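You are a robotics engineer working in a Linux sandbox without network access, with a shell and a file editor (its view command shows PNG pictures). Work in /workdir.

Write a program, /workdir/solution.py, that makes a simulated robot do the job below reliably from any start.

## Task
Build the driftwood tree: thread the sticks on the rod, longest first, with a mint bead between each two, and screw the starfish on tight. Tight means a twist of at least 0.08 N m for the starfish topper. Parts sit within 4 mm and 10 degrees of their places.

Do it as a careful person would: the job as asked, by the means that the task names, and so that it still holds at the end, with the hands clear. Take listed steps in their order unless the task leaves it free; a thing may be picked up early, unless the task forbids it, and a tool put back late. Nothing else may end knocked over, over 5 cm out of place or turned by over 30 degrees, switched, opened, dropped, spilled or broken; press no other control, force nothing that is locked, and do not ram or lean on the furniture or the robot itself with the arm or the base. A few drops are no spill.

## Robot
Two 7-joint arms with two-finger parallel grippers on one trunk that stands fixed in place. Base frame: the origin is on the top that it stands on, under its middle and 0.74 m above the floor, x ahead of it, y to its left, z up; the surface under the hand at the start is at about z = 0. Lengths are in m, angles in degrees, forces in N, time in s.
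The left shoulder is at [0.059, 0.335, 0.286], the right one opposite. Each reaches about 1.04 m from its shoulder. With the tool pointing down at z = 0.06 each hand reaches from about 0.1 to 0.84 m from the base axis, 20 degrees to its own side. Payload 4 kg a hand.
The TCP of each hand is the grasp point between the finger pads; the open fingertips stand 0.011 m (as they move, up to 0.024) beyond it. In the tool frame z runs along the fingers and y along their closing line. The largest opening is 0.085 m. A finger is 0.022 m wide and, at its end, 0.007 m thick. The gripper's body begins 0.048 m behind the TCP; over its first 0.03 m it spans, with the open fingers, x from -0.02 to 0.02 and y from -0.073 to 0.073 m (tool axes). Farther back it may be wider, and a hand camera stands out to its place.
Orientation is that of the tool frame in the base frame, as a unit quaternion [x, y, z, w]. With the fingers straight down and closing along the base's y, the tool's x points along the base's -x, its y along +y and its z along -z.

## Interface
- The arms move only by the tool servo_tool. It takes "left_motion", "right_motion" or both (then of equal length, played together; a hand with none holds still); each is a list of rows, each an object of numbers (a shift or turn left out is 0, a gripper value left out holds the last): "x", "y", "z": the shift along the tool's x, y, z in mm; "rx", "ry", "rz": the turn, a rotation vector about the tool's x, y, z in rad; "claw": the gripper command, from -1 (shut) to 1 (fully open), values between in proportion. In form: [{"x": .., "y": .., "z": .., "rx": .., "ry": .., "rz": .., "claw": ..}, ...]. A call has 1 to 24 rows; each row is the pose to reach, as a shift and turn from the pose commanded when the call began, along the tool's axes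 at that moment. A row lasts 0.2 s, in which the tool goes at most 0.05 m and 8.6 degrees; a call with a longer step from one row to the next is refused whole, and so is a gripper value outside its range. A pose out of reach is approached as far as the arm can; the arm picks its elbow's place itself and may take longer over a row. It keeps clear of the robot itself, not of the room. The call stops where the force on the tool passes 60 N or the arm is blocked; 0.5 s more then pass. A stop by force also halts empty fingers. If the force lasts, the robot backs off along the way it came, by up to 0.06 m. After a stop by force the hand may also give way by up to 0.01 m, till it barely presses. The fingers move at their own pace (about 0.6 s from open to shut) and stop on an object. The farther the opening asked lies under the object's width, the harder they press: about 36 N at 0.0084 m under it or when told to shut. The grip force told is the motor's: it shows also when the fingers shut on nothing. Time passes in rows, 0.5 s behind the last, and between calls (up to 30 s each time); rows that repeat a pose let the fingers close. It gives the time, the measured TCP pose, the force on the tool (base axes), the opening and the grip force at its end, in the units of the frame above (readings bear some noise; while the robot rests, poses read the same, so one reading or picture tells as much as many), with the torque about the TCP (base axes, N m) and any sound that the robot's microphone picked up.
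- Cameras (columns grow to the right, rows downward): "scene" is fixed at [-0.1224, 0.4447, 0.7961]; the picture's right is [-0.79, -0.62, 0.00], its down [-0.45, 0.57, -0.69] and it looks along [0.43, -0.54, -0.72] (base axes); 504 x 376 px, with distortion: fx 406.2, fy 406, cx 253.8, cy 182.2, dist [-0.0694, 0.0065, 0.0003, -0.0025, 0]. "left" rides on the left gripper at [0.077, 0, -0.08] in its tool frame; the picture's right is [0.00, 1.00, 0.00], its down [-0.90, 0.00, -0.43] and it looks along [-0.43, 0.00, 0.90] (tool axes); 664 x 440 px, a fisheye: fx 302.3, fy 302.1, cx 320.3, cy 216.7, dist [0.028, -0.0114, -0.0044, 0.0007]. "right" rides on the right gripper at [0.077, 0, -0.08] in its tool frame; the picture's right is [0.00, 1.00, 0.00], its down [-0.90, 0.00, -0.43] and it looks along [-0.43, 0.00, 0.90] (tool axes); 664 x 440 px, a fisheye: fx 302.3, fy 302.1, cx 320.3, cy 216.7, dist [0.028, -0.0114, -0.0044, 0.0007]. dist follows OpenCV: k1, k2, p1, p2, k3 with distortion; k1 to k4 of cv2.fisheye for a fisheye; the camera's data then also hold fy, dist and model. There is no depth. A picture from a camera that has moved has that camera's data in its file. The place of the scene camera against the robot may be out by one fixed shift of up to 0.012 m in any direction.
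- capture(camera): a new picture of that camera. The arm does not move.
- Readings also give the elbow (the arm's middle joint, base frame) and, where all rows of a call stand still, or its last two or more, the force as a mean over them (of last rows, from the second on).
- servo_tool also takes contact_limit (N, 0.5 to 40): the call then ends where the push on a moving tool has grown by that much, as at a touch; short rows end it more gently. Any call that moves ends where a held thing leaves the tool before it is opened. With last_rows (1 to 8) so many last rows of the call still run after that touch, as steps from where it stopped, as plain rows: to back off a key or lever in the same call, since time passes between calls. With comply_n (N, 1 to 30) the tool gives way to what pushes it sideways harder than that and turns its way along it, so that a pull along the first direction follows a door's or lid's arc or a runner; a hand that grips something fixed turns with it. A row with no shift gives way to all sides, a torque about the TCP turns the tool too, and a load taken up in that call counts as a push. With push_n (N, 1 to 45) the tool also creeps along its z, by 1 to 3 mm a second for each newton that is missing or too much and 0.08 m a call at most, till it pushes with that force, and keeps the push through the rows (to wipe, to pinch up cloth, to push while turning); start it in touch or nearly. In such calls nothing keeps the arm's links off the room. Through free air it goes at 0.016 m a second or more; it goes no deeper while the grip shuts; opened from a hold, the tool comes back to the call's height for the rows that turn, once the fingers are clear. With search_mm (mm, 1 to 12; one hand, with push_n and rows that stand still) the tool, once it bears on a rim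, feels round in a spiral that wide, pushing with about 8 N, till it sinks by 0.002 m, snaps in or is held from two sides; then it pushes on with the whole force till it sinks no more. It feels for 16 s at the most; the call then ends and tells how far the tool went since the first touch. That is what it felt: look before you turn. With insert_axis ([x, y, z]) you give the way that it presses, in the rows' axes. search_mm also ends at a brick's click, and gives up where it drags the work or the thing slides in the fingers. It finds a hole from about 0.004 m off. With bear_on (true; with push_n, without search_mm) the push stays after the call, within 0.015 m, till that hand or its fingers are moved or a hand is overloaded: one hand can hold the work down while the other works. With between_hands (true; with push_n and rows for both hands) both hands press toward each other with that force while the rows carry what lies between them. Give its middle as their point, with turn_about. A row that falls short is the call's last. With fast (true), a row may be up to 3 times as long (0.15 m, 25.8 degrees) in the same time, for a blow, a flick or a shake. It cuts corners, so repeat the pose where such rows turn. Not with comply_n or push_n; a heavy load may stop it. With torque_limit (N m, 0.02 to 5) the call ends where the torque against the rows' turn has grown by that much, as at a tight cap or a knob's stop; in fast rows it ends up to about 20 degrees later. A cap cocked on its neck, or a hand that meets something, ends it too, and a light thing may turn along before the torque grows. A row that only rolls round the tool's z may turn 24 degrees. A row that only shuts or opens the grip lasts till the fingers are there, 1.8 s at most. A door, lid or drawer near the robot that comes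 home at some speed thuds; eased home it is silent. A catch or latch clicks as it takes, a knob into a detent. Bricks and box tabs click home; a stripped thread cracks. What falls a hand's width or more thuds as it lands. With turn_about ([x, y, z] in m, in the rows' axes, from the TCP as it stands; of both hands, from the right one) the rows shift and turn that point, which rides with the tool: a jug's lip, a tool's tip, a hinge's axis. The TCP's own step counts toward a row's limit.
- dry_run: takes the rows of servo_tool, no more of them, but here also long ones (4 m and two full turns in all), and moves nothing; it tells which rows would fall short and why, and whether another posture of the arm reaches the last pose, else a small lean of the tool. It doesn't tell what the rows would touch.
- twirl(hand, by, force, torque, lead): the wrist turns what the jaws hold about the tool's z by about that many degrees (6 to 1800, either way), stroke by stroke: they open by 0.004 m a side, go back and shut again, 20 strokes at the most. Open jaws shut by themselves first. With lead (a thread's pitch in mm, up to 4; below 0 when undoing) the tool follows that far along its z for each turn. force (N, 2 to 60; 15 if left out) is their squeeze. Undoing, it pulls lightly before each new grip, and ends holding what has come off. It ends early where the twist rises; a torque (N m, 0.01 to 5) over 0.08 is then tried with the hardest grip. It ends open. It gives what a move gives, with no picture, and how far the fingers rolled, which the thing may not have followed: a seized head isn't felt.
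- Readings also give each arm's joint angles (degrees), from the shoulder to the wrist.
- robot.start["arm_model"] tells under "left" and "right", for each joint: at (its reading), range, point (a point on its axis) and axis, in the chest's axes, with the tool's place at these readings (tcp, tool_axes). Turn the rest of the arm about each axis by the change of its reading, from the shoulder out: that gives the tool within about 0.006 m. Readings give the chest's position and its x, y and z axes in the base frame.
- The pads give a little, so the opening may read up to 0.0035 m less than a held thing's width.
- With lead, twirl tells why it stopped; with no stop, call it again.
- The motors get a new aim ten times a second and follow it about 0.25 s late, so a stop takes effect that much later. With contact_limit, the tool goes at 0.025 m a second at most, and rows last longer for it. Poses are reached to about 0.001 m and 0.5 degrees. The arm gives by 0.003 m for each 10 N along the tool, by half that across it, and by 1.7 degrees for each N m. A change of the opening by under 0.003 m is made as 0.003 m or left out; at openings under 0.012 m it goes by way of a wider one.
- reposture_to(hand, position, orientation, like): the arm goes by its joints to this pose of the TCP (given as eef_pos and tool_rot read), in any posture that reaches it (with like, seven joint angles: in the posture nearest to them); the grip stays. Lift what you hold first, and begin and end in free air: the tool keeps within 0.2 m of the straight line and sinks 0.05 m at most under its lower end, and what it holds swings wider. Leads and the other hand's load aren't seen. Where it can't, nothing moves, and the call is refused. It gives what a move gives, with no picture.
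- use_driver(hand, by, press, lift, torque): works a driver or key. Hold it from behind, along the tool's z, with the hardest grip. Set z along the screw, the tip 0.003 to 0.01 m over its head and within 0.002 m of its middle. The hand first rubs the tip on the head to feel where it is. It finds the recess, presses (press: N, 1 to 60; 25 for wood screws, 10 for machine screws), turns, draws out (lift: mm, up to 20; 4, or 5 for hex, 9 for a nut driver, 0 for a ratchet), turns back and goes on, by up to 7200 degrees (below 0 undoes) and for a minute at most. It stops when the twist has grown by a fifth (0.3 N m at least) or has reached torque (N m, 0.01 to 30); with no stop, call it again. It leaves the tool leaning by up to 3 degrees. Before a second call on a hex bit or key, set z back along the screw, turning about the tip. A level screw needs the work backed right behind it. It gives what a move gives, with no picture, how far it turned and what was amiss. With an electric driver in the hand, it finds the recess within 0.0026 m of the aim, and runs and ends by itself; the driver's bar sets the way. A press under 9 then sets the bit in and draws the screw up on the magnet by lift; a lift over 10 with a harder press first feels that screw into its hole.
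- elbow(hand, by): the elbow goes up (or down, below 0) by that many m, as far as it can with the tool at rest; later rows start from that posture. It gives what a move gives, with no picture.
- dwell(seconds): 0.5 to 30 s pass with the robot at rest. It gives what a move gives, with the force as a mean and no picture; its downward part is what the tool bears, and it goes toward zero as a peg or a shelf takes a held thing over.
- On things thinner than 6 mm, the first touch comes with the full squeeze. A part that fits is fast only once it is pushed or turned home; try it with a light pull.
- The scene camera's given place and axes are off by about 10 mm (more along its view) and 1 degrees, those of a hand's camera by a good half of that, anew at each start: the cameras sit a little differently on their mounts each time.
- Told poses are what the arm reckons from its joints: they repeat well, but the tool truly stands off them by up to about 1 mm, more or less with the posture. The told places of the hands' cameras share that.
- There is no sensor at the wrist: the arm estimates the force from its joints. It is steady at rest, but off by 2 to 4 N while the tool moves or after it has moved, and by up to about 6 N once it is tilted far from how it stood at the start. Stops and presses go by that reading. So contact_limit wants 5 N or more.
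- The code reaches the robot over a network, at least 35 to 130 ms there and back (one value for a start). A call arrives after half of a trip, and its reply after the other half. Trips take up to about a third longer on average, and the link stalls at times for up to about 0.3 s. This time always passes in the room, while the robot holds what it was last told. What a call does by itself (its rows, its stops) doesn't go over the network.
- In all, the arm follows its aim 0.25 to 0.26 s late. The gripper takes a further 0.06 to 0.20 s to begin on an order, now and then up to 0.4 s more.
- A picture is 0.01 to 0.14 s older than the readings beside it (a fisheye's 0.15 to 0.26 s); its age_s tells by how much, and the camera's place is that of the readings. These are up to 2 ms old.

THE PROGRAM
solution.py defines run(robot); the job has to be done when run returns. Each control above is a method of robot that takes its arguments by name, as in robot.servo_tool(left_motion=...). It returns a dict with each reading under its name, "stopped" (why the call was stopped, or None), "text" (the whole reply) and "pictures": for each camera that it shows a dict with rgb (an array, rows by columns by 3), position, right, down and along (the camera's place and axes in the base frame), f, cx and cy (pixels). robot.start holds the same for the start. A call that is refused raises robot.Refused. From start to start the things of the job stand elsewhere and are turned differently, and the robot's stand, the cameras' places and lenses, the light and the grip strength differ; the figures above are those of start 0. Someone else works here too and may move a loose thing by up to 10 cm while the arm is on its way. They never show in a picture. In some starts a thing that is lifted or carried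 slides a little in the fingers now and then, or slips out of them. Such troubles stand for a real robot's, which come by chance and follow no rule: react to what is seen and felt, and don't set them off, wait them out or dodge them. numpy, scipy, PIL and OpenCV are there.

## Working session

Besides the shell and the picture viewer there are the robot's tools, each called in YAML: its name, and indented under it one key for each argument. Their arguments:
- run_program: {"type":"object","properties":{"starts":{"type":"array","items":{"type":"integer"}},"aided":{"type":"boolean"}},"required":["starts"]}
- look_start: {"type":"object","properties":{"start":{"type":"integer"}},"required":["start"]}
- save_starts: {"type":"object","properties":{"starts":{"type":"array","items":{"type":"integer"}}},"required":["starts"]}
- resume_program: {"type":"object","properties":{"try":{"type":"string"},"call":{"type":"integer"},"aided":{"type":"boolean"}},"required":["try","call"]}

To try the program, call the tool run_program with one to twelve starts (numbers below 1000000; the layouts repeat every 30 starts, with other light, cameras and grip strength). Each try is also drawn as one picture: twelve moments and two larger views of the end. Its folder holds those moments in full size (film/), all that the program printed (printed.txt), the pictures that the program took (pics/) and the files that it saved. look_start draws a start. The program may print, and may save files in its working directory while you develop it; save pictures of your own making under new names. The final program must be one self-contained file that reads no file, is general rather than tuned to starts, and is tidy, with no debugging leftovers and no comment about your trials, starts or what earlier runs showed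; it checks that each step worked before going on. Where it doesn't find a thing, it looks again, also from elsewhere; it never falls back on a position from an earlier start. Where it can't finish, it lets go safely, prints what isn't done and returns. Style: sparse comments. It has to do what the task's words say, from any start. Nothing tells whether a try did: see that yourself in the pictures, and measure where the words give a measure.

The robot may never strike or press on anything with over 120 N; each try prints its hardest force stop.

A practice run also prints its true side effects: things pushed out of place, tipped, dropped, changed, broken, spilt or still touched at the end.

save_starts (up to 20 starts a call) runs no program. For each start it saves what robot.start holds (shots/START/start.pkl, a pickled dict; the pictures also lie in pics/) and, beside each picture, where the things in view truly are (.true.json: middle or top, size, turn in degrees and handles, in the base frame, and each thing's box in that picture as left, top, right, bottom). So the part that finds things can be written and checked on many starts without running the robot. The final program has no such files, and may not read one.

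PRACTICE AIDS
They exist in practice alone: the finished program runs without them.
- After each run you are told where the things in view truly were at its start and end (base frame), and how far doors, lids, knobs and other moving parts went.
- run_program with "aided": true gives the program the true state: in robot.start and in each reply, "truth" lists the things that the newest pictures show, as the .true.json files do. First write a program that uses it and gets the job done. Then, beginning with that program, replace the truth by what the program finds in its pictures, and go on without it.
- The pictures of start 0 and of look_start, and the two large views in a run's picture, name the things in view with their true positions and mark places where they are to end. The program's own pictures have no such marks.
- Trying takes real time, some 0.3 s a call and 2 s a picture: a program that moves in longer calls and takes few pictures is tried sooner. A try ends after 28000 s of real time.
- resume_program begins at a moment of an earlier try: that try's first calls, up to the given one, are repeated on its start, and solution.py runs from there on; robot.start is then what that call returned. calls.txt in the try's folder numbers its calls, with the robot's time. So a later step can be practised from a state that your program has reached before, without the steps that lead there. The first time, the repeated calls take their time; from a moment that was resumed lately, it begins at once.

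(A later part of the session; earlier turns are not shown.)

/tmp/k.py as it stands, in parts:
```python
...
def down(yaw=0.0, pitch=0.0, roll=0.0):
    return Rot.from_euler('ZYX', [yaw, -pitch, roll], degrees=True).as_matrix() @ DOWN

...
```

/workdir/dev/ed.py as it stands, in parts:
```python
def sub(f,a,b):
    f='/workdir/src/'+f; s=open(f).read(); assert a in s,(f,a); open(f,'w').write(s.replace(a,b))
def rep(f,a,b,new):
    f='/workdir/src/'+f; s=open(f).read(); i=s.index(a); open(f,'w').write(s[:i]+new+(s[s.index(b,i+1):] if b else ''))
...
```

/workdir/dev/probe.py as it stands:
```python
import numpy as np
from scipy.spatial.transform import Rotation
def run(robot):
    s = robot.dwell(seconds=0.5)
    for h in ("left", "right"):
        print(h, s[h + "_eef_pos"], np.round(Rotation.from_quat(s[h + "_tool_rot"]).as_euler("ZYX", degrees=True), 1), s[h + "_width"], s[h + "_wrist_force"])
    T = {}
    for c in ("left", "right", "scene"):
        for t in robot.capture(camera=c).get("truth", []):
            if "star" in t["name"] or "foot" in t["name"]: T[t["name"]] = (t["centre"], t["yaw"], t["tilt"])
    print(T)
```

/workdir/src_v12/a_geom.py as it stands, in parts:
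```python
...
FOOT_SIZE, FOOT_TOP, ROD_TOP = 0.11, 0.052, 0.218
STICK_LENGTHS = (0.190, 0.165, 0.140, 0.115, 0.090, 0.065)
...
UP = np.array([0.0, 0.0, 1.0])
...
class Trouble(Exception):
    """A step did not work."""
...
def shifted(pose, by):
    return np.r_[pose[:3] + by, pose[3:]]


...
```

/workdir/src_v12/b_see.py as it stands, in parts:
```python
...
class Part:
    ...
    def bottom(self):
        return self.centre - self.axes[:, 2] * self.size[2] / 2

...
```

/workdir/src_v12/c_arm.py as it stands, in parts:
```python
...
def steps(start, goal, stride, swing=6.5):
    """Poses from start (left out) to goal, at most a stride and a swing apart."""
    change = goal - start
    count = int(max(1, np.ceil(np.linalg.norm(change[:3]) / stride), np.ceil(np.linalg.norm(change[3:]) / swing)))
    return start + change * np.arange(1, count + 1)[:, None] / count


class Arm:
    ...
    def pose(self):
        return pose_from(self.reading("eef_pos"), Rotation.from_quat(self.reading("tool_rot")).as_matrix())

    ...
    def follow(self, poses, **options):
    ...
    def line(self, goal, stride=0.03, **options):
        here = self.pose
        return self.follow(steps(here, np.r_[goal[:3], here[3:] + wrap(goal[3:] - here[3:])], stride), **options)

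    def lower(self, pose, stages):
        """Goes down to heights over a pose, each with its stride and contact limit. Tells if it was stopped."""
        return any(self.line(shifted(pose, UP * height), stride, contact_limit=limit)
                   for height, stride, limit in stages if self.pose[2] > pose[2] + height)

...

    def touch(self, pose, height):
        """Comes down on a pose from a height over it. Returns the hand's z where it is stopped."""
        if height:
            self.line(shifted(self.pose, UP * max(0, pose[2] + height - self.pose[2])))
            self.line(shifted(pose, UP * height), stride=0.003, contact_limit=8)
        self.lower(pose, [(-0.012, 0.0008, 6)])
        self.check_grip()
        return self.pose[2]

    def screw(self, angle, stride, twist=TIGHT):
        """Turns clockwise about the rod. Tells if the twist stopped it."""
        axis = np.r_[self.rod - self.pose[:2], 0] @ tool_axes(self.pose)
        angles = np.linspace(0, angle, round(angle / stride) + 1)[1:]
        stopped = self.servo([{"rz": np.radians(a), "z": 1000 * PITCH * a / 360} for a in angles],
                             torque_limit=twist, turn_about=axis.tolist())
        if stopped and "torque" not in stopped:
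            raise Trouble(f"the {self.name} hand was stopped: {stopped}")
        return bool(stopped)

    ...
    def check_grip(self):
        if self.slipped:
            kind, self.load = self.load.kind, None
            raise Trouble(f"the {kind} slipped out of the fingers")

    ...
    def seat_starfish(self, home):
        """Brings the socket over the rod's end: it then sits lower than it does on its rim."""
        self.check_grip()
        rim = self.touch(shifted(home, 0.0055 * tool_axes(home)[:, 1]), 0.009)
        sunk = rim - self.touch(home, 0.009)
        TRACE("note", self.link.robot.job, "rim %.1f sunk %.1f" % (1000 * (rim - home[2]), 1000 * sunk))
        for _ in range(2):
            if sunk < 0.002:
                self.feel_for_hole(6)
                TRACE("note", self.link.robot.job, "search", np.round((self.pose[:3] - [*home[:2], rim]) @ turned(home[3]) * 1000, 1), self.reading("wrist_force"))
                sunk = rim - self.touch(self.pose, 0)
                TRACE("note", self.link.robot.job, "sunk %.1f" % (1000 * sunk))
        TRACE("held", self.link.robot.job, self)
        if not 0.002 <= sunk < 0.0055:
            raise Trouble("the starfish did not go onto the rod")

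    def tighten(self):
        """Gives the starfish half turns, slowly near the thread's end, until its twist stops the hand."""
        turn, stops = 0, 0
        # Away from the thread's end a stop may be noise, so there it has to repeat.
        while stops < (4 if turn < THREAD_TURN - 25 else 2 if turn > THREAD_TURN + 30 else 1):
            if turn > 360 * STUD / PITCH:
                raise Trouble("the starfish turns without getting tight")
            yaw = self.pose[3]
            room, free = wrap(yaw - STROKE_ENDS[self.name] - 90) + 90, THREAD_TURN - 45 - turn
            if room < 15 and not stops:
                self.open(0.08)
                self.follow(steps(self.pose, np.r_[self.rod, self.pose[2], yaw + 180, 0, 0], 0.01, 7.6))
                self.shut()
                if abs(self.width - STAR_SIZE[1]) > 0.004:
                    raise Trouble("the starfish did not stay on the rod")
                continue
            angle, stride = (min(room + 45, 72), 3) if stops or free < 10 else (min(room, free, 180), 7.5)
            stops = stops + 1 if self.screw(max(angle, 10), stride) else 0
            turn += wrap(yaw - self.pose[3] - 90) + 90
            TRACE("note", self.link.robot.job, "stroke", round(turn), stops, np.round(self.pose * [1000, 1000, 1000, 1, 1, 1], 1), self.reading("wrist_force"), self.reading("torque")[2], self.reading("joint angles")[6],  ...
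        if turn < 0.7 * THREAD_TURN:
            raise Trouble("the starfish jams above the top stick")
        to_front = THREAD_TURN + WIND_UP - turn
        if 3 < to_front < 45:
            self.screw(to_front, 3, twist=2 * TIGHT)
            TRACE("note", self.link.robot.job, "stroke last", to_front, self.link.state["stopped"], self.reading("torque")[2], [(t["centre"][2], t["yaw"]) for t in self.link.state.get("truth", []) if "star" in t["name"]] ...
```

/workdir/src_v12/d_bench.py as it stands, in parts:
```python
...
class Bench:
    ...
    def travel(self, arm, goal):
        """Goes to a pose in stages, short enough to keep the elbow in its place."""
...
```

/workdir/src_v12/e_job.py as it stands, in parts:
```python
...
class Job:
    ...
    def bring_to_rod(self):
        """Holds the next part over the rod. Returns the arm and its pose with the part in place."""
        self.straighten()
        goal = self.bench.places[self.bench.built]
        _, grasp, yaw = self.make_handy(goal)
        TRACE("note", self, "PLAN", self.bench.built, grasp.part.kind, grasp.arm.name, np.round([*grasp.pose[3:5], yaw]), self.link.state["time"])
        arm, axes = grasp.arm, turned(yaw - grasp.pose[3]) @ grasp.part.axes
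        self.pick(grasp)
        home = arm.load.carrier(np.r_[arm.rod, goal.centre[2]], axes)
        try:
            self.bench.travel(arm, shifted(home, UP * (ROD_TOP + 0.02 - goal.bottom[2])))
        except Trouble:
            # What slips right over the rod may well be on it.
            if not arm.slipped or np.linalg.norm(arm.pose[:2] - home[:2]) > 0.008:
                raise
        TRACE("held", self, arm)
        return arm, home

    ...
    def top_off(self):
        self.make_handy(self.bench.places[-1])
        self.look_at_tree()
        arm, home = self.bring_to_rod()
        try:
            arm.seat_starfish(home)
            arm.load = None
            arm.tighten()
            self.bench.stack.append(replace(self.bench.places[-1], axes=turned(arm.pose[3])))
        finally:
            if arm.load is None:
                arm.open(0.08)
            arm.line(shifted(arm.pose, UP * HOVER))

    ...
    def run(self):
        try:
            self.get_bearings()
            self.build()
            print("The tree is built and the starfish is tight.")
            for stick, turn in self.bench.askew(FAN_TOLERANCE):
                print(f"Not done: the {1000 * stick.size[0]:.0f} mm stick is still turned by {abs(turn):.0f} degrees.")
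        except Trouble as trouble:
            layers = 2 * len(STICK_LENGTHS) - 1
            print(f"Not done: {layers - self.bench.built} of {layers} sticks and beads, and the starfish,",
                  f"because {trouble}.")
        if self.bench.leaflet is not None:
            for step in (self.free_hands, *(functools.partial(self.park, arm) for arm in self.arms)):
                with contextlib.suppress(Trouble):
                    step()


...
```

```bash
cd /workdir && cp dev/probe.py solution.py && cat >> solution.py <<'EOF'
    def row(dx, dy, dz, n): return [{"x": dx * (i + 1) / n, "y": dy * (i + 1) / n, "z": dz * (i + 1) / n} for i in range(n)]
    for rows, lim in [(row(0, 5.5, 11, 5), 8)] + [(row(0, 0, 4, 5), 6)] * 4:
        s = robot.servo_tool(left_motion=rows, contact_limit=lim)
        T = {t["name"][:5]: (t["centre"], t["tilt"]) for c in ("left", "scene") for t in robot.capture(camera=c).get("truth", []) if "star" in t["name"] or "foot" in t["name"]}
        print(s["left_eef_pos"], s["left_wrist_force"], bool(s["stopped"]), T)
        if s["stopped"]: break
EOF
```

```text
(no output)
```

resume_program:
  try: "058_start330"
  call: 481
  aided: true

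```text
start 330: the program ran to its end; ended at 886 s after 19 calls; force stops 0; side effects: dt star is still touched; picture: runs/063_start330/film.png
truly, at the start (base frame, m): driftwood stick middle [0.243, 0.195, 0.019], turned -88.0 degrees; mint barrel bead middle [0.308, -0.205, 0.02], turned -90.0 degrees; driftwood stick middle [0.187, -0.235, 0.019], turned -92.0 degrees; mint barrel bead middle [0.291, -0.244, 0.02], turned 6.0 degrees; driftwood stick middle [0.359, 0.185, 0.019], turned -93.0 degrees; mint barrel bead middle [0.308, -0.315, 0.02], turned -90.0 degrees; driftwood stick middle [0.183, 0.18, 0.019], turned -87.0 degrees; mint barrel bead middle [0.363, -0.23, 0.02], turned -90.0 degrees; driftwood stick middle [0.248, -0.255, 0.019], turned -86.0 degrees; mint barrel bead middle [0.36, -0.273, 0.02], turned 84.0 degrees; driftwood stick middle [0.301, 0.13, 0.019], turned -93.0 degrees; starfish topper middle [0.297, -0.158, 0.044], turned -36.0 degrees; driftwood tree leaflet middle [0.514, -0.07, 0.133], turned -91.0 degrees; slate tree foot middle [0.268, -0.02, 0.115], turned -90.0 degrees; driftwood project board middle [0.268, -0.02, 0.011], turned -90.0 degrees
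truly, at the end (base frame, m): driftwood stick middle [0.268, -0.019, 0.062], turned -84.0 degrees; mint barrel bead middle [0.258, -0.02, 0.192], turned -75.0 degrees; driftwood stick middle [0.263, -0.019, 0.091], turned -115.0 degrees; mint barrel bead middle [0.26, -0.019, 0.163], turned -35.0 degrees; driftwood stick middle [0.261, -0.02, 0.12], turned 109.0 degrees; mint barrel bead middle [0.266, -0.019, 0.077], turned -93.0 degrees; driftwood stick middle [0.26, -0.02, 0.149], turned -100.0 degrees; mint barrel bead middle [0.263, -0.019, 0.105], turned -60.0 degrees; driftwood stick middle [0.259, -0.02, 0.177], turned 119.0 degrees; mint barrel bead middle [0.261, -0.02, 0.134], turned 83.0 degrees; driftwood stick middle [0.257, -0.02, 0.206], turned -79.0 degrees; starfish topper middle [0.266, -0.025, 0.245], turned -17.0 degrees; slate tree foot middle [0.263, -0.02, 0.119], turned -90.0 degrees; driftwood project board middle [0.268, -0.02, 0.011], turned -90.0 degrees; driftwood tree leaflet middle [0.514, -0.07, 0.133], turned -91.0 degrees
left [0.2683, -0.0195, 0.2716] [ -17.1    0.  -179.9] 0.016 [0.2, 0.2, -0.2]
right [0.3805, -0.4702, 0.2597] [  90.2   -0.2 -179.9] 0.0851 [-0.7, -0.3, -0.4]
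{'starfish topper': ([0.268, -0.019, 0.27], -17.0, 0), 'slate tree foot': ([0.263, -0.02, 0.119], -90.0, 4)}
[0.266, -0.0246, 0.2607] [-0.3, -0.2, -0.6] False {'starf': ([0.266, -0.024, 0.259], 0), 'slate': ([0.263, -0.02, 0.119], 4)}
[0.2662, -0.0245, 0.2566] [-0.4, 0.0, 0.6] False {'starf': ([0.266, -0.024, 0.255], 0), 'slate': ([0.263, -0.02, 0.119], 4)}
[0.2662, -0.0247, 0.2528] [-0.2, 0.0, 0.6] False {'starf': ([0.266, -0.025, 0.251], 0), 'slate': ([0.263, -0.02, 0.119], 4)}
[0.2662, -0.0245, 0.2485] [-0.6, -0.1, 1.2] False {'starf': ([0.266, -0.024, 0.247], 0), 'slate': ([0.263, -0.02, 0.119], 4)}
[0.2666, -0.0249, 0.2465] [0.6, -0.4, 6.1] False {'starf': ([0.266, -0.025, 0.245], 0), 'slate': ([0.263, -0.02, 0.119], 4)}
```

```bash
cd /workdir && cp final_v5.py solution.py && cat runs/063_start330/printed.txt | head -3
```

```text
left [0.2683, -0.0195, 0.2716] [ -17.1    0.  -179.9] 0.016 [0.2, 0.2, -0.2]
right [0.3805, -0.4702, 0.2597] [  90.2   -0.2 -179.9] 0.0851 [-0.7, -0.3, -0.4]
{'starfish topper': ([0.268, -0.019, 0.27], -17.0, 0), 'slate tree foot': ([0.263, -0.02, 0.119], -90.0, 4)}
```

```bash
cd /workdir && cp dev/probe.py solution.py && cat >> solution.py <<'EOF'
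    for k in range(4):
        if k % 2: s = robot.servo_tool(left_motion=[{"z": 0.8 * (i + 1)} for i in range(15)], contact_limit=6)
        else: s = robot.servo_tool(left_motion=[{}] * 3, push_n=5, search_mm=6, insert_axis=[0, 0, 1])
        T = {t["name"][:5]: (t["centre"], t["yaw"], t["tilt"]) for c in ("left", "scene") for t in robot.capture(camera=c).get("truth", []) if "star" in t["name"] or "foot" in t["name"]}
        print(s["left_eef_pos"], s["left_wrist_force"], (s["stopped"] or "")[25:110], T)
EOF
```

```text
(no output)
```

resume_program:
  try: "058_start330"
  call: 636
  aided: true

```text
start 330: the program ran to its end; ended at 1190 s after 16 calls; force stops 0; side effects: dt star is still touched; picture: runs/064_start330/film.png
truly, at the start (base frame, m): driftwood stick middle [0.243, 0.195, 0.019], turned -88.0 degrees; mint barrel bead middle [0.308, -0.205, 0.02], turned -90.0 degrees; driftwood stick middle [0.187, -0.235, 0.019], turned -92.0 degrees; mint barrel bead middle [0.291, -0.244, 0.02], turned 6.0 degrees; driftwood stick middle [0.359, 0.185, 0.019], turned -93.0 degrees; mint barrel bead middle [0.308, -0.315, 0.02], turned -90.0 degrees; driftwood stick middle [0.183, 0.18, 0.019], turned -87.0 degrees; mint barrel bead middle [0.363, -0.23, 0.02], turned -90.0 degrees; driftwood stick middle [0.248, -0.255, 0.019], turned -86.0 degrees; mint barrel bead middle [0.36, -0.273, 0.02], turned 84.0 degrees; driftwood stick middle [0.301, 0.13, 0.019], turned -93.0 degrees; starfish topper middle [0.297, -0.158, 0.044], turned -36.0 degrees; driftwood tree leaflet middle [0.514, -0.07, 0.133], turned -91.0 degrees; slate tree foot middle [0.268, -0.02, 0.115], turned -90.0 degrees; driftwood project board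 middle [0.268, -0.02, 0.011], turned -90.0 degrees
truly, at the end (base frame, m): driftwood stick middle [0.269, -0.021, 0.059], turned -84.0 degrees; mint barrel bead middle [0.268, -0.022, 0.188], turned -82.0 degrees; driftwood stick middle [0.267, -0.02, 0.088], turned -115.0 degrees; mint barrel bead middle [0.268, -0.021, 0.16], turned -37.0 degrees; driftwood stick middle [0.267, -0.021, 0.116], turned 109.0 degrees; driftwood stick middle [0.268, -0.021, 0.145], turned -101.0 degrees; driftwood stick middle [0.268, -0.021, 0.174], turned 118.0 degrees; mint barrel bead middle [0.268, -0.021, 0.131], turned 83.0 degrees; driftwood stick middle [0.268, -0.022, 0.203], turned -92.0 degrees; starfish topper middle [0.268, -0.021, 0.247], turned -1.0 degrees; slate tree foot middle [0.268, -0.021, 0.115], turned -90.0 degrees; driftwood project board middle [0.268, -0.02, 0.011], turned -90.0 degrees; driftwood tree leaflet middle [0.514, -0.07, 0.133], turned -91.0 degrees
left [0.2659, -0.0196, 0.25] [-16.3  -1.3 180. ] 0.0156 [2.5, -2.2, 1.5]
right [0.3802, -0.4697, 0.2595] [  89.8    0.  -179.8] 0.0851 [-1.2, -2.4, 0.0]
{'starfish topper': ([0.266, -0.02, 0.248], -2.0, 0), 'slate tree foot': ([0.267, -0.02, 0.115], -90.0, 0)}
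[0.2677, -0.0195, 0.2497] [-2.8, -0.5, 1.4] nd): it sank and bears again, or is held from two sides; the commanded pose is now th {'starf': ([0.268, -0.02, 0.247], -2.0, 0), 'slate': ([0.268, -0.02, 0.115], -90.0, 0)}
[0.2675, -0.0196, 0.2497] [-2.2, 0.2, 2.9] nd): the force on the tool changed by as much as was asked; the commanded pose now li {'starf': ([0.268, -0.02, 0.247], -2.0, 0), 'slate': ([0.268, -0.02, 0.115], -90.0, 0)}
[0.2675, -0.023, 0.2505] [4.1, 6.7, 4.6]  {'starf': ([0.268, -0.023, 0.248], -1.0, 1), 'slate': ([0.268, -0.022, 0.116], -90.0, 1)}
[0.2681, -0.0213, 0.25] [-1.8, 2.2, 0.3] nd): the force on the tool changed by as much as was asked; the commanded pose now li {'starf': ([0.268, -0.021, 0.247], -1.0, 0), 'slate': ([0.268, -0.021, 0.115], -90.0, 0)}
```

```bash
cd /workdir && cp final_v5.py solution.py; grep -h -A4 "rim " runs/0[2-5]*/out.txt | grep -v "held\|stroke\|^--" | grep -B1 -A3 "went since" | grep -v "stopped in\|^--" | cut -c1-110 | awk '/rim/{printf "\n"} {sub(/^ *#[0-9]* /,""); sub(/the .* first touch: .*/,""); printf "%s ", $0}' | tail -32
```

```text
rim 0.2 sunk 0.1   hardest press of base, trunk or arm so far: 66 N stops so far: 5 
rim 0.2 sunk 3.1  
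rim -0.3 sunk 0.0   search [ 3.  -0.3 -2.8] [ 1.4  2.  -2.4] sunk -0.1  
rim 0.3 sunk 3.1  
rim 0.1 sunk 0.1   search [ 1.4  0.9 -2.9] [-1.1  1.9  1.5] sunk 2.9  
rim 0.3 sunk 2.8  
rim 0.4 sunk -0.1   search [-0.6  0.  -2.7] [ 0.2  3.5 -0.7] sunk 3.3  
rim 0.2 sunk -0.2   search [ 2.5  0.9 -2.8] [ 2.8 -0.6 -3.7] sunk 2.8  
rim -0.1 sunk 0.4   search [ 0.6  0.7 -3.1] [0.4 1.6 3.8] sunk 3.1  
rim -1.0 sunk 2.8  
rim 0.2 sunk -0.1   search [-1.4  1.8 -2.9] [2.6 5.1 6.7] sunk 3.6  
rim 0.4 sunk 0.1   search [ 0.6 -0.1 -2.7] [-1.7  2.9 -1.9] sunk 2.9  
rim 0.5 sunk 2.8  
rim 0.2 sunk -0.2   search [-3.3 -1.3 -2.9] [-1.6 -0.3  4.4] sunk 2.9  
rim 0.6 sunk 0.3   search [ 0.5  0.5 -3. ] [ 1.7  4.3 -0.5] sunk 3.0  
rim 0.2 sunk 3.3  
rim 0.5 sunk 0.2   search [-3.  -0.2 -3.3] [-1.9  1.7  5.4] sunk 3.3  
rim 0.2 sunk 3.1  
```

```bash
cd /workdir && python3 - <<'EOF'
import cv2,numpy as np
d='runs/058_start330/pics/'
ims=[]
for n in ('671_left','676_left','705_left','721_right','724_right','731_right'):
    im=cv2.resize(cv2.imread(d+n+'.png'),None,fx=.7,fy=.7,interpolation=cv2.INTER_AREA); cv2.putText(im,n,(5,20),0,.6,(0,0,255),2); ims.append(im)
cv2.imwrite('view/g.png',np.vstack([np.hstack(ims[:3]),np.hstack(ims[3:])]))
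EOF
cp dev/probe.py solution.py && cat >> solution.py <<'EOF'
    for rows in ([{"claw": 0.88}], [{"rz": -0.131 * (i + 1)} for i in range(12)], [{"rz": -0.131 * (i + 1)} for i in range(12)]):
        s = robot.servo_tool(left_motion=rows)
        T = {t["name"][:5]: (t["centre"], t["yaw"], t["tilt"]) for c in ("left", "scene") for t in robot.capture(camera=c).get("truth", []) if "star" in t["name"] or "foot" in t["name"]}
        print(s["left_eef_pos"], s["left_wrist_force"], (s["stopped"] or "")[25:110], T)
EOF
```

```text
(no output)
```

View /workdir/view/g.png

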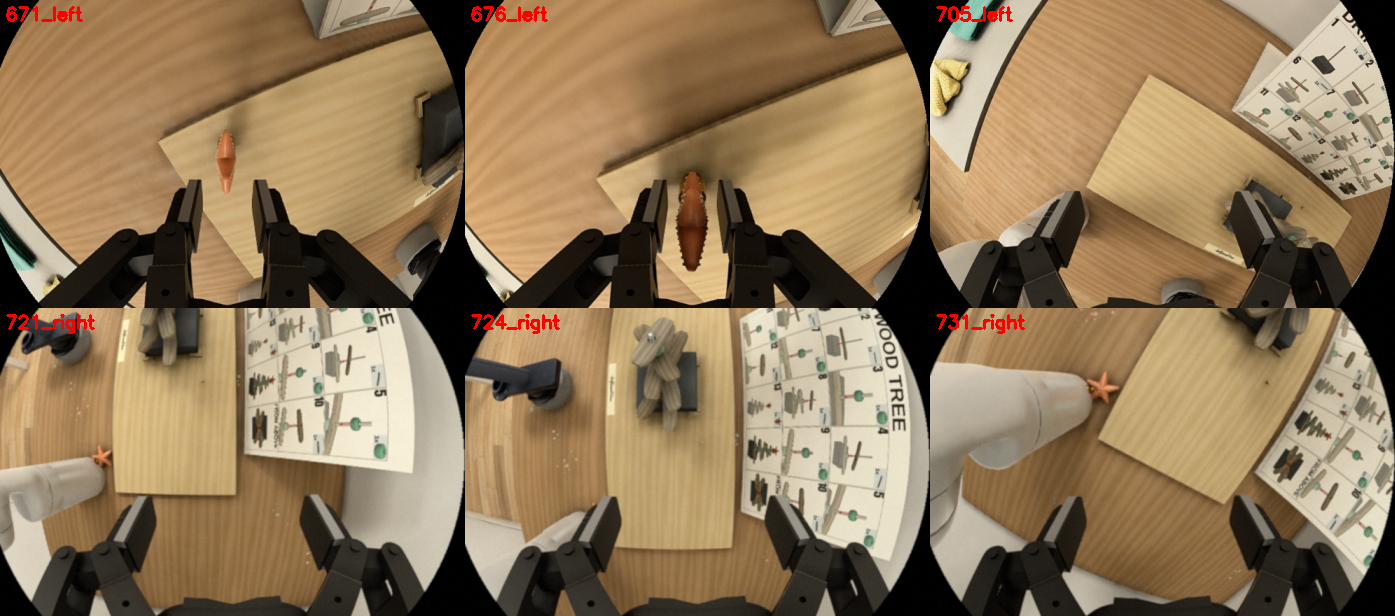

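resume_program:
  try: "058_start330"
  call: 637
  aided: true

```text
start 330: the program ran to its end; ended at 1177 s after 13 calls; force stops 0; side effects: none; picture: runs/065_start330/film.png
truly, at the start (base frame, m): driftwood stick middle [0.243, 0.195, 0.019], turned -88.0 degrees; mint barrel bead middle [0.308, -0.205, 0.02], turned -90.0 degrees; driftwood stick middle [0.187, -0.235, 0.019], turned -92.0 degrees; mint barrel bead middle [0.291, -0.244, 0.02], turned 6.0 degrees; driftwood stick middle [0.359, 0.185, 0.019], turned -93.0 degrees; mint barrel bead middle [0.308, -0.315, 0.02], turned -90.0 degrees; driftwood stick middle [0.183, 0.18, 0.019], turned -87.0 degrees; mint barrel bead middle [0.363, -0.23, 0.02], turned -90.0 degrees; driftwood stick middle [0.248, -0.255, 0.019], turned -86.0 degrees; mint barrel bead middle [0.36, -0.273, 0.02], turned 84.0 degrees; driftwood stick middle [0.301, 0.13, 0.019], turned -93.0 degrees; starfish topper middle [0.297, -0.158, 0.044], turned -36.0 degrees; driftwood tree leaflet middle [0.514, -0.07, 0.133], turned -91.0 degrees; slate tree foot middle [0.268, -0.02, 0.115], turned -90.0 degrees; driftwood project board middle [0.268, -0.02, 0.011], turned -90.0 degrees
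truly, at the end (base frame, m): driftwood stick middle [0.268, -0.02, 0.059], turned -84.0 degrees; mint barrel bead middle [0.268, -0.02, 0.188], turned -84.0 degrees; driftwood stick middle [0.267, -0.02, 0.087], turned -115.0 degrees; mint barrel bead middle [0.268, -0.02, 0.159], turned -37.0 degrees; driftwood stick middle [0.267, -0.021, 0.116], turned 109.0 degrees; mint barrel bead middle [0.268, -0.02, 0.073], turned -94.0 degrees; driftwood stick middle [0.268, -0.021, 0.145], turned -100.0 degrees; driftwood stick middle [0.268, -0.02, 0.174], turned 117.0 degrees; mint barrel bead middle [0.268, -0.021, 0.131], turned 83.0 degrees; driftwood stick middle [0.268, -0.02, 0.203], turned -99.0 degrees; starfish topper middle [0.268, -0.02, 0.247], turned -61.0 degrees; slate tree foot middle [0.268, -0.02, 0.115], turned -90.0 degrees; driftwood project board middle [0.268, -0.02, 0.011], turned -90.0 degrees; driftwood tree leaflet middle [0.514, -0.07, 0.133], turned -91.0 degrees
left [0.2491, -0.0315, 0.2555] [-148.9    1.6 -179.4] 0.0156 [5.6, 5.5, 13.9]
right [0.3801, -0.4698, 0.2596] [  89.8    0.  -179.8] 0.0851 [-1.0, -2.6, 0.1]
{'starfish topper': ([0.248, -0.032, 0.253], -134.0, 6), 'slate tree foot': ([0.259, -0.026, 0.122], -90.0, 6)}
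[0.2504, -0.0298, 0.255] [0.0, -0.9, 0.4]  {'starf': ([0.268, -0.02, 0.247], -133.0, 0), 'slate': ([0.268, -0.02, 0.115], -90.0, 0)}
[0.2448, -0.0344, 0.2483] [0.8, -0.6, -0.8]  {'starf': ([0.268, -0.02, 0.247], -98.0, 0), 'slate': ([0.268, -0.02, 0.115], -90.0, 0)}
[0.2445, -0.0348, 0.2491] [-0.9, -1.6, 1.4]  {'starf': ([0.268, -0.02, 0.247], -61.0, 0), 'slate': ([0.268, -0.02, 0.115], -90.0, 0)}
```

```bash
cd /workdir && cp final_v5.py solution.py
```

```text
(no output)
```

```bash
cd /workdir && for f in $(grep -l "PLAN 11 starfish left" runs/0[2-5]*/out.txt); do echo $f $(grep stroke $f | sed -n 2p | cut -d'[' -f2 | cut -c1-20); done; cp dev/probe.py solution.py && cat >> solution.py <<'EOF'
    print(s["left_joint angles"], s["left_elbow"])
    R = Rotation.from_quat(s["left_tool_rot"]).as_matrix()
    axis = np.r_[np.array([0.2683, -0.0196]) - s["left_eef_pos"][:2], 0] @ R
    rows = [{"rz": np.radians(a), "z": a / 360} for a in np.linspace(0, 133.7, 19)[1:]]
    print(robot.dry_run(left_motion=rows)["text"][:300])
    s = robot.servo_tool(left_motion=rows, torque_limit=0.45, turn_about=axis.tolist())
    print(s["left_eef_pos"], s["left_joint angles"], s["left_elbow"], s["stopped"], [l[:200] for l in s["text"].split("\n") if not l.startswith(("left_", "right_", "chest", "time"))][:3])
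EOF
```

```text
runs/031_start128/out.txt 317.6 29.1 249.3 3
runs/031_start136/out.txt 267.8 81.4 248.4 2
runs/034_start140/out.txt 317.3 27.5 248.8 3
runs/037_start170/out.txt 318.9 30.2 248.3 3
runs/041_start151/out.txt 269.6 31.6 248.3 3
runs/052_start1008/out.txt 267.5 29.8 247.7 3
```

resume_program:
  try: "058_start330"
  call: 636
  aided: true

```text
start 330: the program ran to its end; ended at 1169 s after 6 calls; force stops 0; side effects: dt star is still touched; picture: runs/066_start330/film.png
truly, at the start (base frame, m): driftwood stick middle [0.243, 0.195, 0.019], turned -88.0 degrees; mint barrel bead middle [0.308, -0.205, 0.02], turned -90.0 degrees; driftwood stick middle [0.187, -0.235, 0.019], turned -92.0 degrees; mint barrel bead middle [0.291, -0.244, 0.02], turned 6.0 degrees; driftwood stick middle [0.359, 0.185, 0.019], turned -93.0 degrees; mint barrel bead middle [0.308, -0.315, 0.02], turned -90.0 degrees; driftwood stick middle [0.183, 0.18, 0.019], turned -87.0 degrees; mint barrel bead middle [0.363, -0.23, 0.02], turned -90.0 degrees; driftwood stick middle [0.248, -0.255, 0.019], turned -86.0 degrees; mint barrel bead middle [0.36, -0.273, 0.02], turned 84.0 degrees; driftwood stick middle [0.301, 0.13, 0.019], turned -93.0 degrees; starfish topper middle [0.297, -0.158, 0.044], turned -36.0 degrees; driftwood tree leaflet middle [0.514, -0.07, 0.133], turned -91.0 degrees; slate tree foot middle [0.268, -0.02, 0.115], turned -90.0 degrees; driftwood project board middle [0.268, -0.02, 0.011], turned -90.0 degrees
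truly, at the end (base frame, m): driftwood stick middle [0.268, -0.019, 0.059], turned -84.0 degrees; mint barrel bead middle [0.267, -0.02, 0.188], turned -82.0 degrees; driftwood stick middle [0.266, -0.019, 0.087], turned -115.0 degrees; mint barrel bead middle [0.267, -0.019, 0.159], turned -37.0 degrees; driftwood stick middle [0.266, -0.019, 0.116], turned 109.0 degrees; driftwood stick middle [0.267, -0.019, 0.145], turned -101.0 degrees; driftwood stick middle [0.267, -0.019, 0.174], turned 118.0 degrees; mint barrel bead middle [0.267, -0.019, 0.131], turned 83.0 degrees; driftwood stick middle [0.267, -0.02, 0.203], turned -92.0 degrees; starfish topper middle [0.267, -0.019, 0.247], turned -136.0 degrees; slate tree foot middle [0.267, -0.019, 0.115], turned -90.0 degrees; driftwood project board middle [0.268, -0.02, 0.011], turned -90.0 degrees; driftwood tree leaflet middle [0.514, -0.07, 0.133], turned -91.0 degrees
left [0.2659, -0.0196, 0.25] [-16.3  -1.3 180. ] 0.0156 [2.5, -2.2, 1.5]
right [0.3802, -0.4697, 0.2595] [  89.8    0.  -179.8] 0.0851 [-0.9, -2.4, 0.0]
{'starfish topper': ([0.266, -0.02, 0.248], -2.0, 0), 'slate tree foot': ([0.267, -0.02, 0.115], -90.0, 0)}
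[62.3, 15.7, 3.0, 99.0, 0.0, 64.3, -43.0] [0.1182, 0.2312, 0.6908]
every row is in reach
[0.2671, -0.0185, 0.2495] [43.1, 17.5, -21.2, 98.2, 7.1, 64.9, 83.8] [0.155, 0.2499, 0.688] None ["left joints allow a turn about the tool's z of: [150.0, -310.0]"]
```

```bash
cd /workdir && cp final_v5.py solution.py
```

```text
(no output)
```

```bash
cd /workdir/dev && cat > /tmp/e.py <<'EOF'
from ed import *
rep(C,"    def touch(self","    def screw(",'''    def touch(self, pose, lift):
        """Rises, moves over a pose and comes straight down. Returns the hand's z where it is stopped."""
        if lift:
            self.line(shifted(self.pose, UP * lift))
            self.line(shifted(pose, UP * (self.pose[2] - pose[2])), stride=0.003, contact_limit=8)
        self.lower(pose, [(-0.012, 0.0008, 6)])
        self.check_grip()
        return self.pose[2]

''')
sub(C,'''        sunk = rim - self.touch(home, 0.009)
''','''        if rim < home[2] - 0.0035:
            raise Trouble("the starfish missed the rod")
        sunk = rim - self.touch(home, 0.009)
''')
sub(C,"            if sunk < 0.002:\n","            if abs(sunk) < 0.002:\n")
sub(C,"        if not 0.002 <= sunk < 0.0055:","        if not 0.002 <= sunk < 0.0055 or np.linalg.norm(self.pose[:2] - home[:2]) > 0.007:")
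sub(C,"def tighten(self):","def tighten(self, height):")
sub(C,'''                self.follow(steps(self.pose, np.r_[self.rod, self.pose[2], yaw + 180, 0, 0], 0.01, 7.6))''',
      '''                self.follow(steps(self.pose, np.r_[self.rod, min(self.pose[2], height), yaw + 180, 0, 0], 0.01, 7.6))''')
sub(E,"arm.tighten()","arm.tighten(home[2] - 0.002)")
sub(E,'''        try:
            self.bench.travel(arm, shifted(home, UP * (ROD_TOP + 0.02 - goal.bottom[2])))''','''        gap = 0.032 if goal.kind == "starfish" else 0.02  # the starfish can slide far down and still be held
        try:
            self.bench.travel(arm, shifted(home, UP * (ROD_TOP + gap - goal.bottom[2])))''')
rep(E,"            layers = 2 * len","        if self.bench.leaflet is not None",'''            left = 2 * len(STICK_LENGTHS) - 1 - self.bench.built
            print(f"Not done, because {trouble}.",
                  f"Still to fit: {(left + 1) // 2} sticks, {left // 2} beads and the starfish.")
''')
EOF
PYTHONPATH=. python3 /tmp/e.py; cd ..; sed -n '/def seat_starfish/,/def tighten/p' src/c_arm.py | grep -v TRACE
```

```text
    def seat_starfish(self, home):
        """Brings the socket over the rod's end: it then sits lower than it does on its rim."""
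        self.check_grip()
        rim = self.touch(shifted(home, 0.0055 * tool_axes(home)[:, 1]), 0.009)
        if rim < home[2] - 0.0035:
            raise Trouble("the starfish missed the rod")
        sunk = rim - self.touch(home, 0.009)
        for _ in range(2):
            if abs(sunk) < 0.002:
                self.feel_for_hole(6)
                sunk = rim - self.touch(self.pose, 0)
        if not 0.002 <= sunk < 0.0055 or np.linalg.norm(self.pose[:2] - home[:2]) > 0.007:
            raise Trouble("the starfish did not go onto the rod")

    def tighten(self, height):
```

```bash
cd /workdir && ls && cat mk.sh && diff -r src_v12 src
```

```text
__pycache__
dev
final_v1.py
final_v2.py
final_v3.py
final_v4.py
final_v5.py
mk.sh
pics
runs
shots
solution.py
src
src_v1
src_v10
src_v11
src_v12
src_v2
src_v3
src_v4
src_v5
src_v6
src_v7
src_v8
src_v9
start0
view
#!/bin/bash
cd /workdir
if [ "$1" = final ]; then cat src/[a-e]_*.py | grep -v '^ *TRACE(' > solution.py; else cat src/*.py > solution.py; fi
python3 -m py_compile solution.py && wc -l solution.py
diff -r src_v12/c_arm.py src/c_arm.py
76,80c76,80
<     def touch(self, pose, height):
<         """Comes down on a pose from a height over it. Returns the hand's z where it is stopped."""
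<         if height:
<             self.line(shifted(self.pose, UP * max(0, pose[2] + height - self.pose[2])))
<             self.line(shifted(pose, UP * height), stride=0.003, contact_limit=8)
---
>     def touch(self, pose, lift):
>         """Rises, moves over a pose and comes straight down. Returns the hand's z where it is stopped."""
>         if lift:
>             self.line(shifted(self.pose, UP * lift))
>             self.line(shifted(pose, UP * (self.pose[2] - pose[2])), stride=0.003, contact_limit=8)
142a143,144
>         if rim < home[2] - 0.0035:
>             raise Trouble("the starfish missed the rod")
146c148
<             if sunk < 0.002:
---
>             if abs(sunk) < 0.002:
152c154
<         if not 0.002 <= sunk < 0.0055:
---
>         if not 0.002 <= sunk < 0.0055 or np.linalg.norm(self.pose[:2] - home[:2]) > 0.007:
155c157
<     def tighten(self):
---
>     def tighten(self, height):
166c168
<                 self.follow(steps(self.pose, np.r_[self.rod, self.pose[2], yaw + 180, 0, 0], 0.01, 7.6))
---
>                 self.follow(steps(self.pose, np.r_[self.rod, min(self.pose[2], height), yaw + 180, 0, 0], 0.01, 7.6))
diff -r src_v12/e_job.py src/e_job.py
525a526
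>         gap = 0.032 if goal.kind == "starfish" else 0.02  # the starfish can slide far down and still be held
527c528
<             self.bench.travel(arm, shifted(home, UP * (ROD_TOP + 0.02 - goal.bottom[2])))
---
>             self.bench.travel(arm, shifted(home, UP * (ROD_TOP + gap - goal.bottom[2])))
572c573
<             arm.tighten()
---
>             arm.tighten(home[2] - 0.002)
617,619c618,620
<             layers = 2 * len(STICK_LENGTHS) - 1
<             print(f"Not done: {layers - self.bench.built} of {layers} sticks and beads, and the starfish,",
<                   f"because {trouble}.")
---
>             left = 2 * len(STICK_LENGTHS) - 1 - self.bench.built
>             print(f"Not done, because {trouble}.",
>                   f"Still to fit: {(left + 1) // 2} sticks, {left // 2} beads and the starfish.")
```

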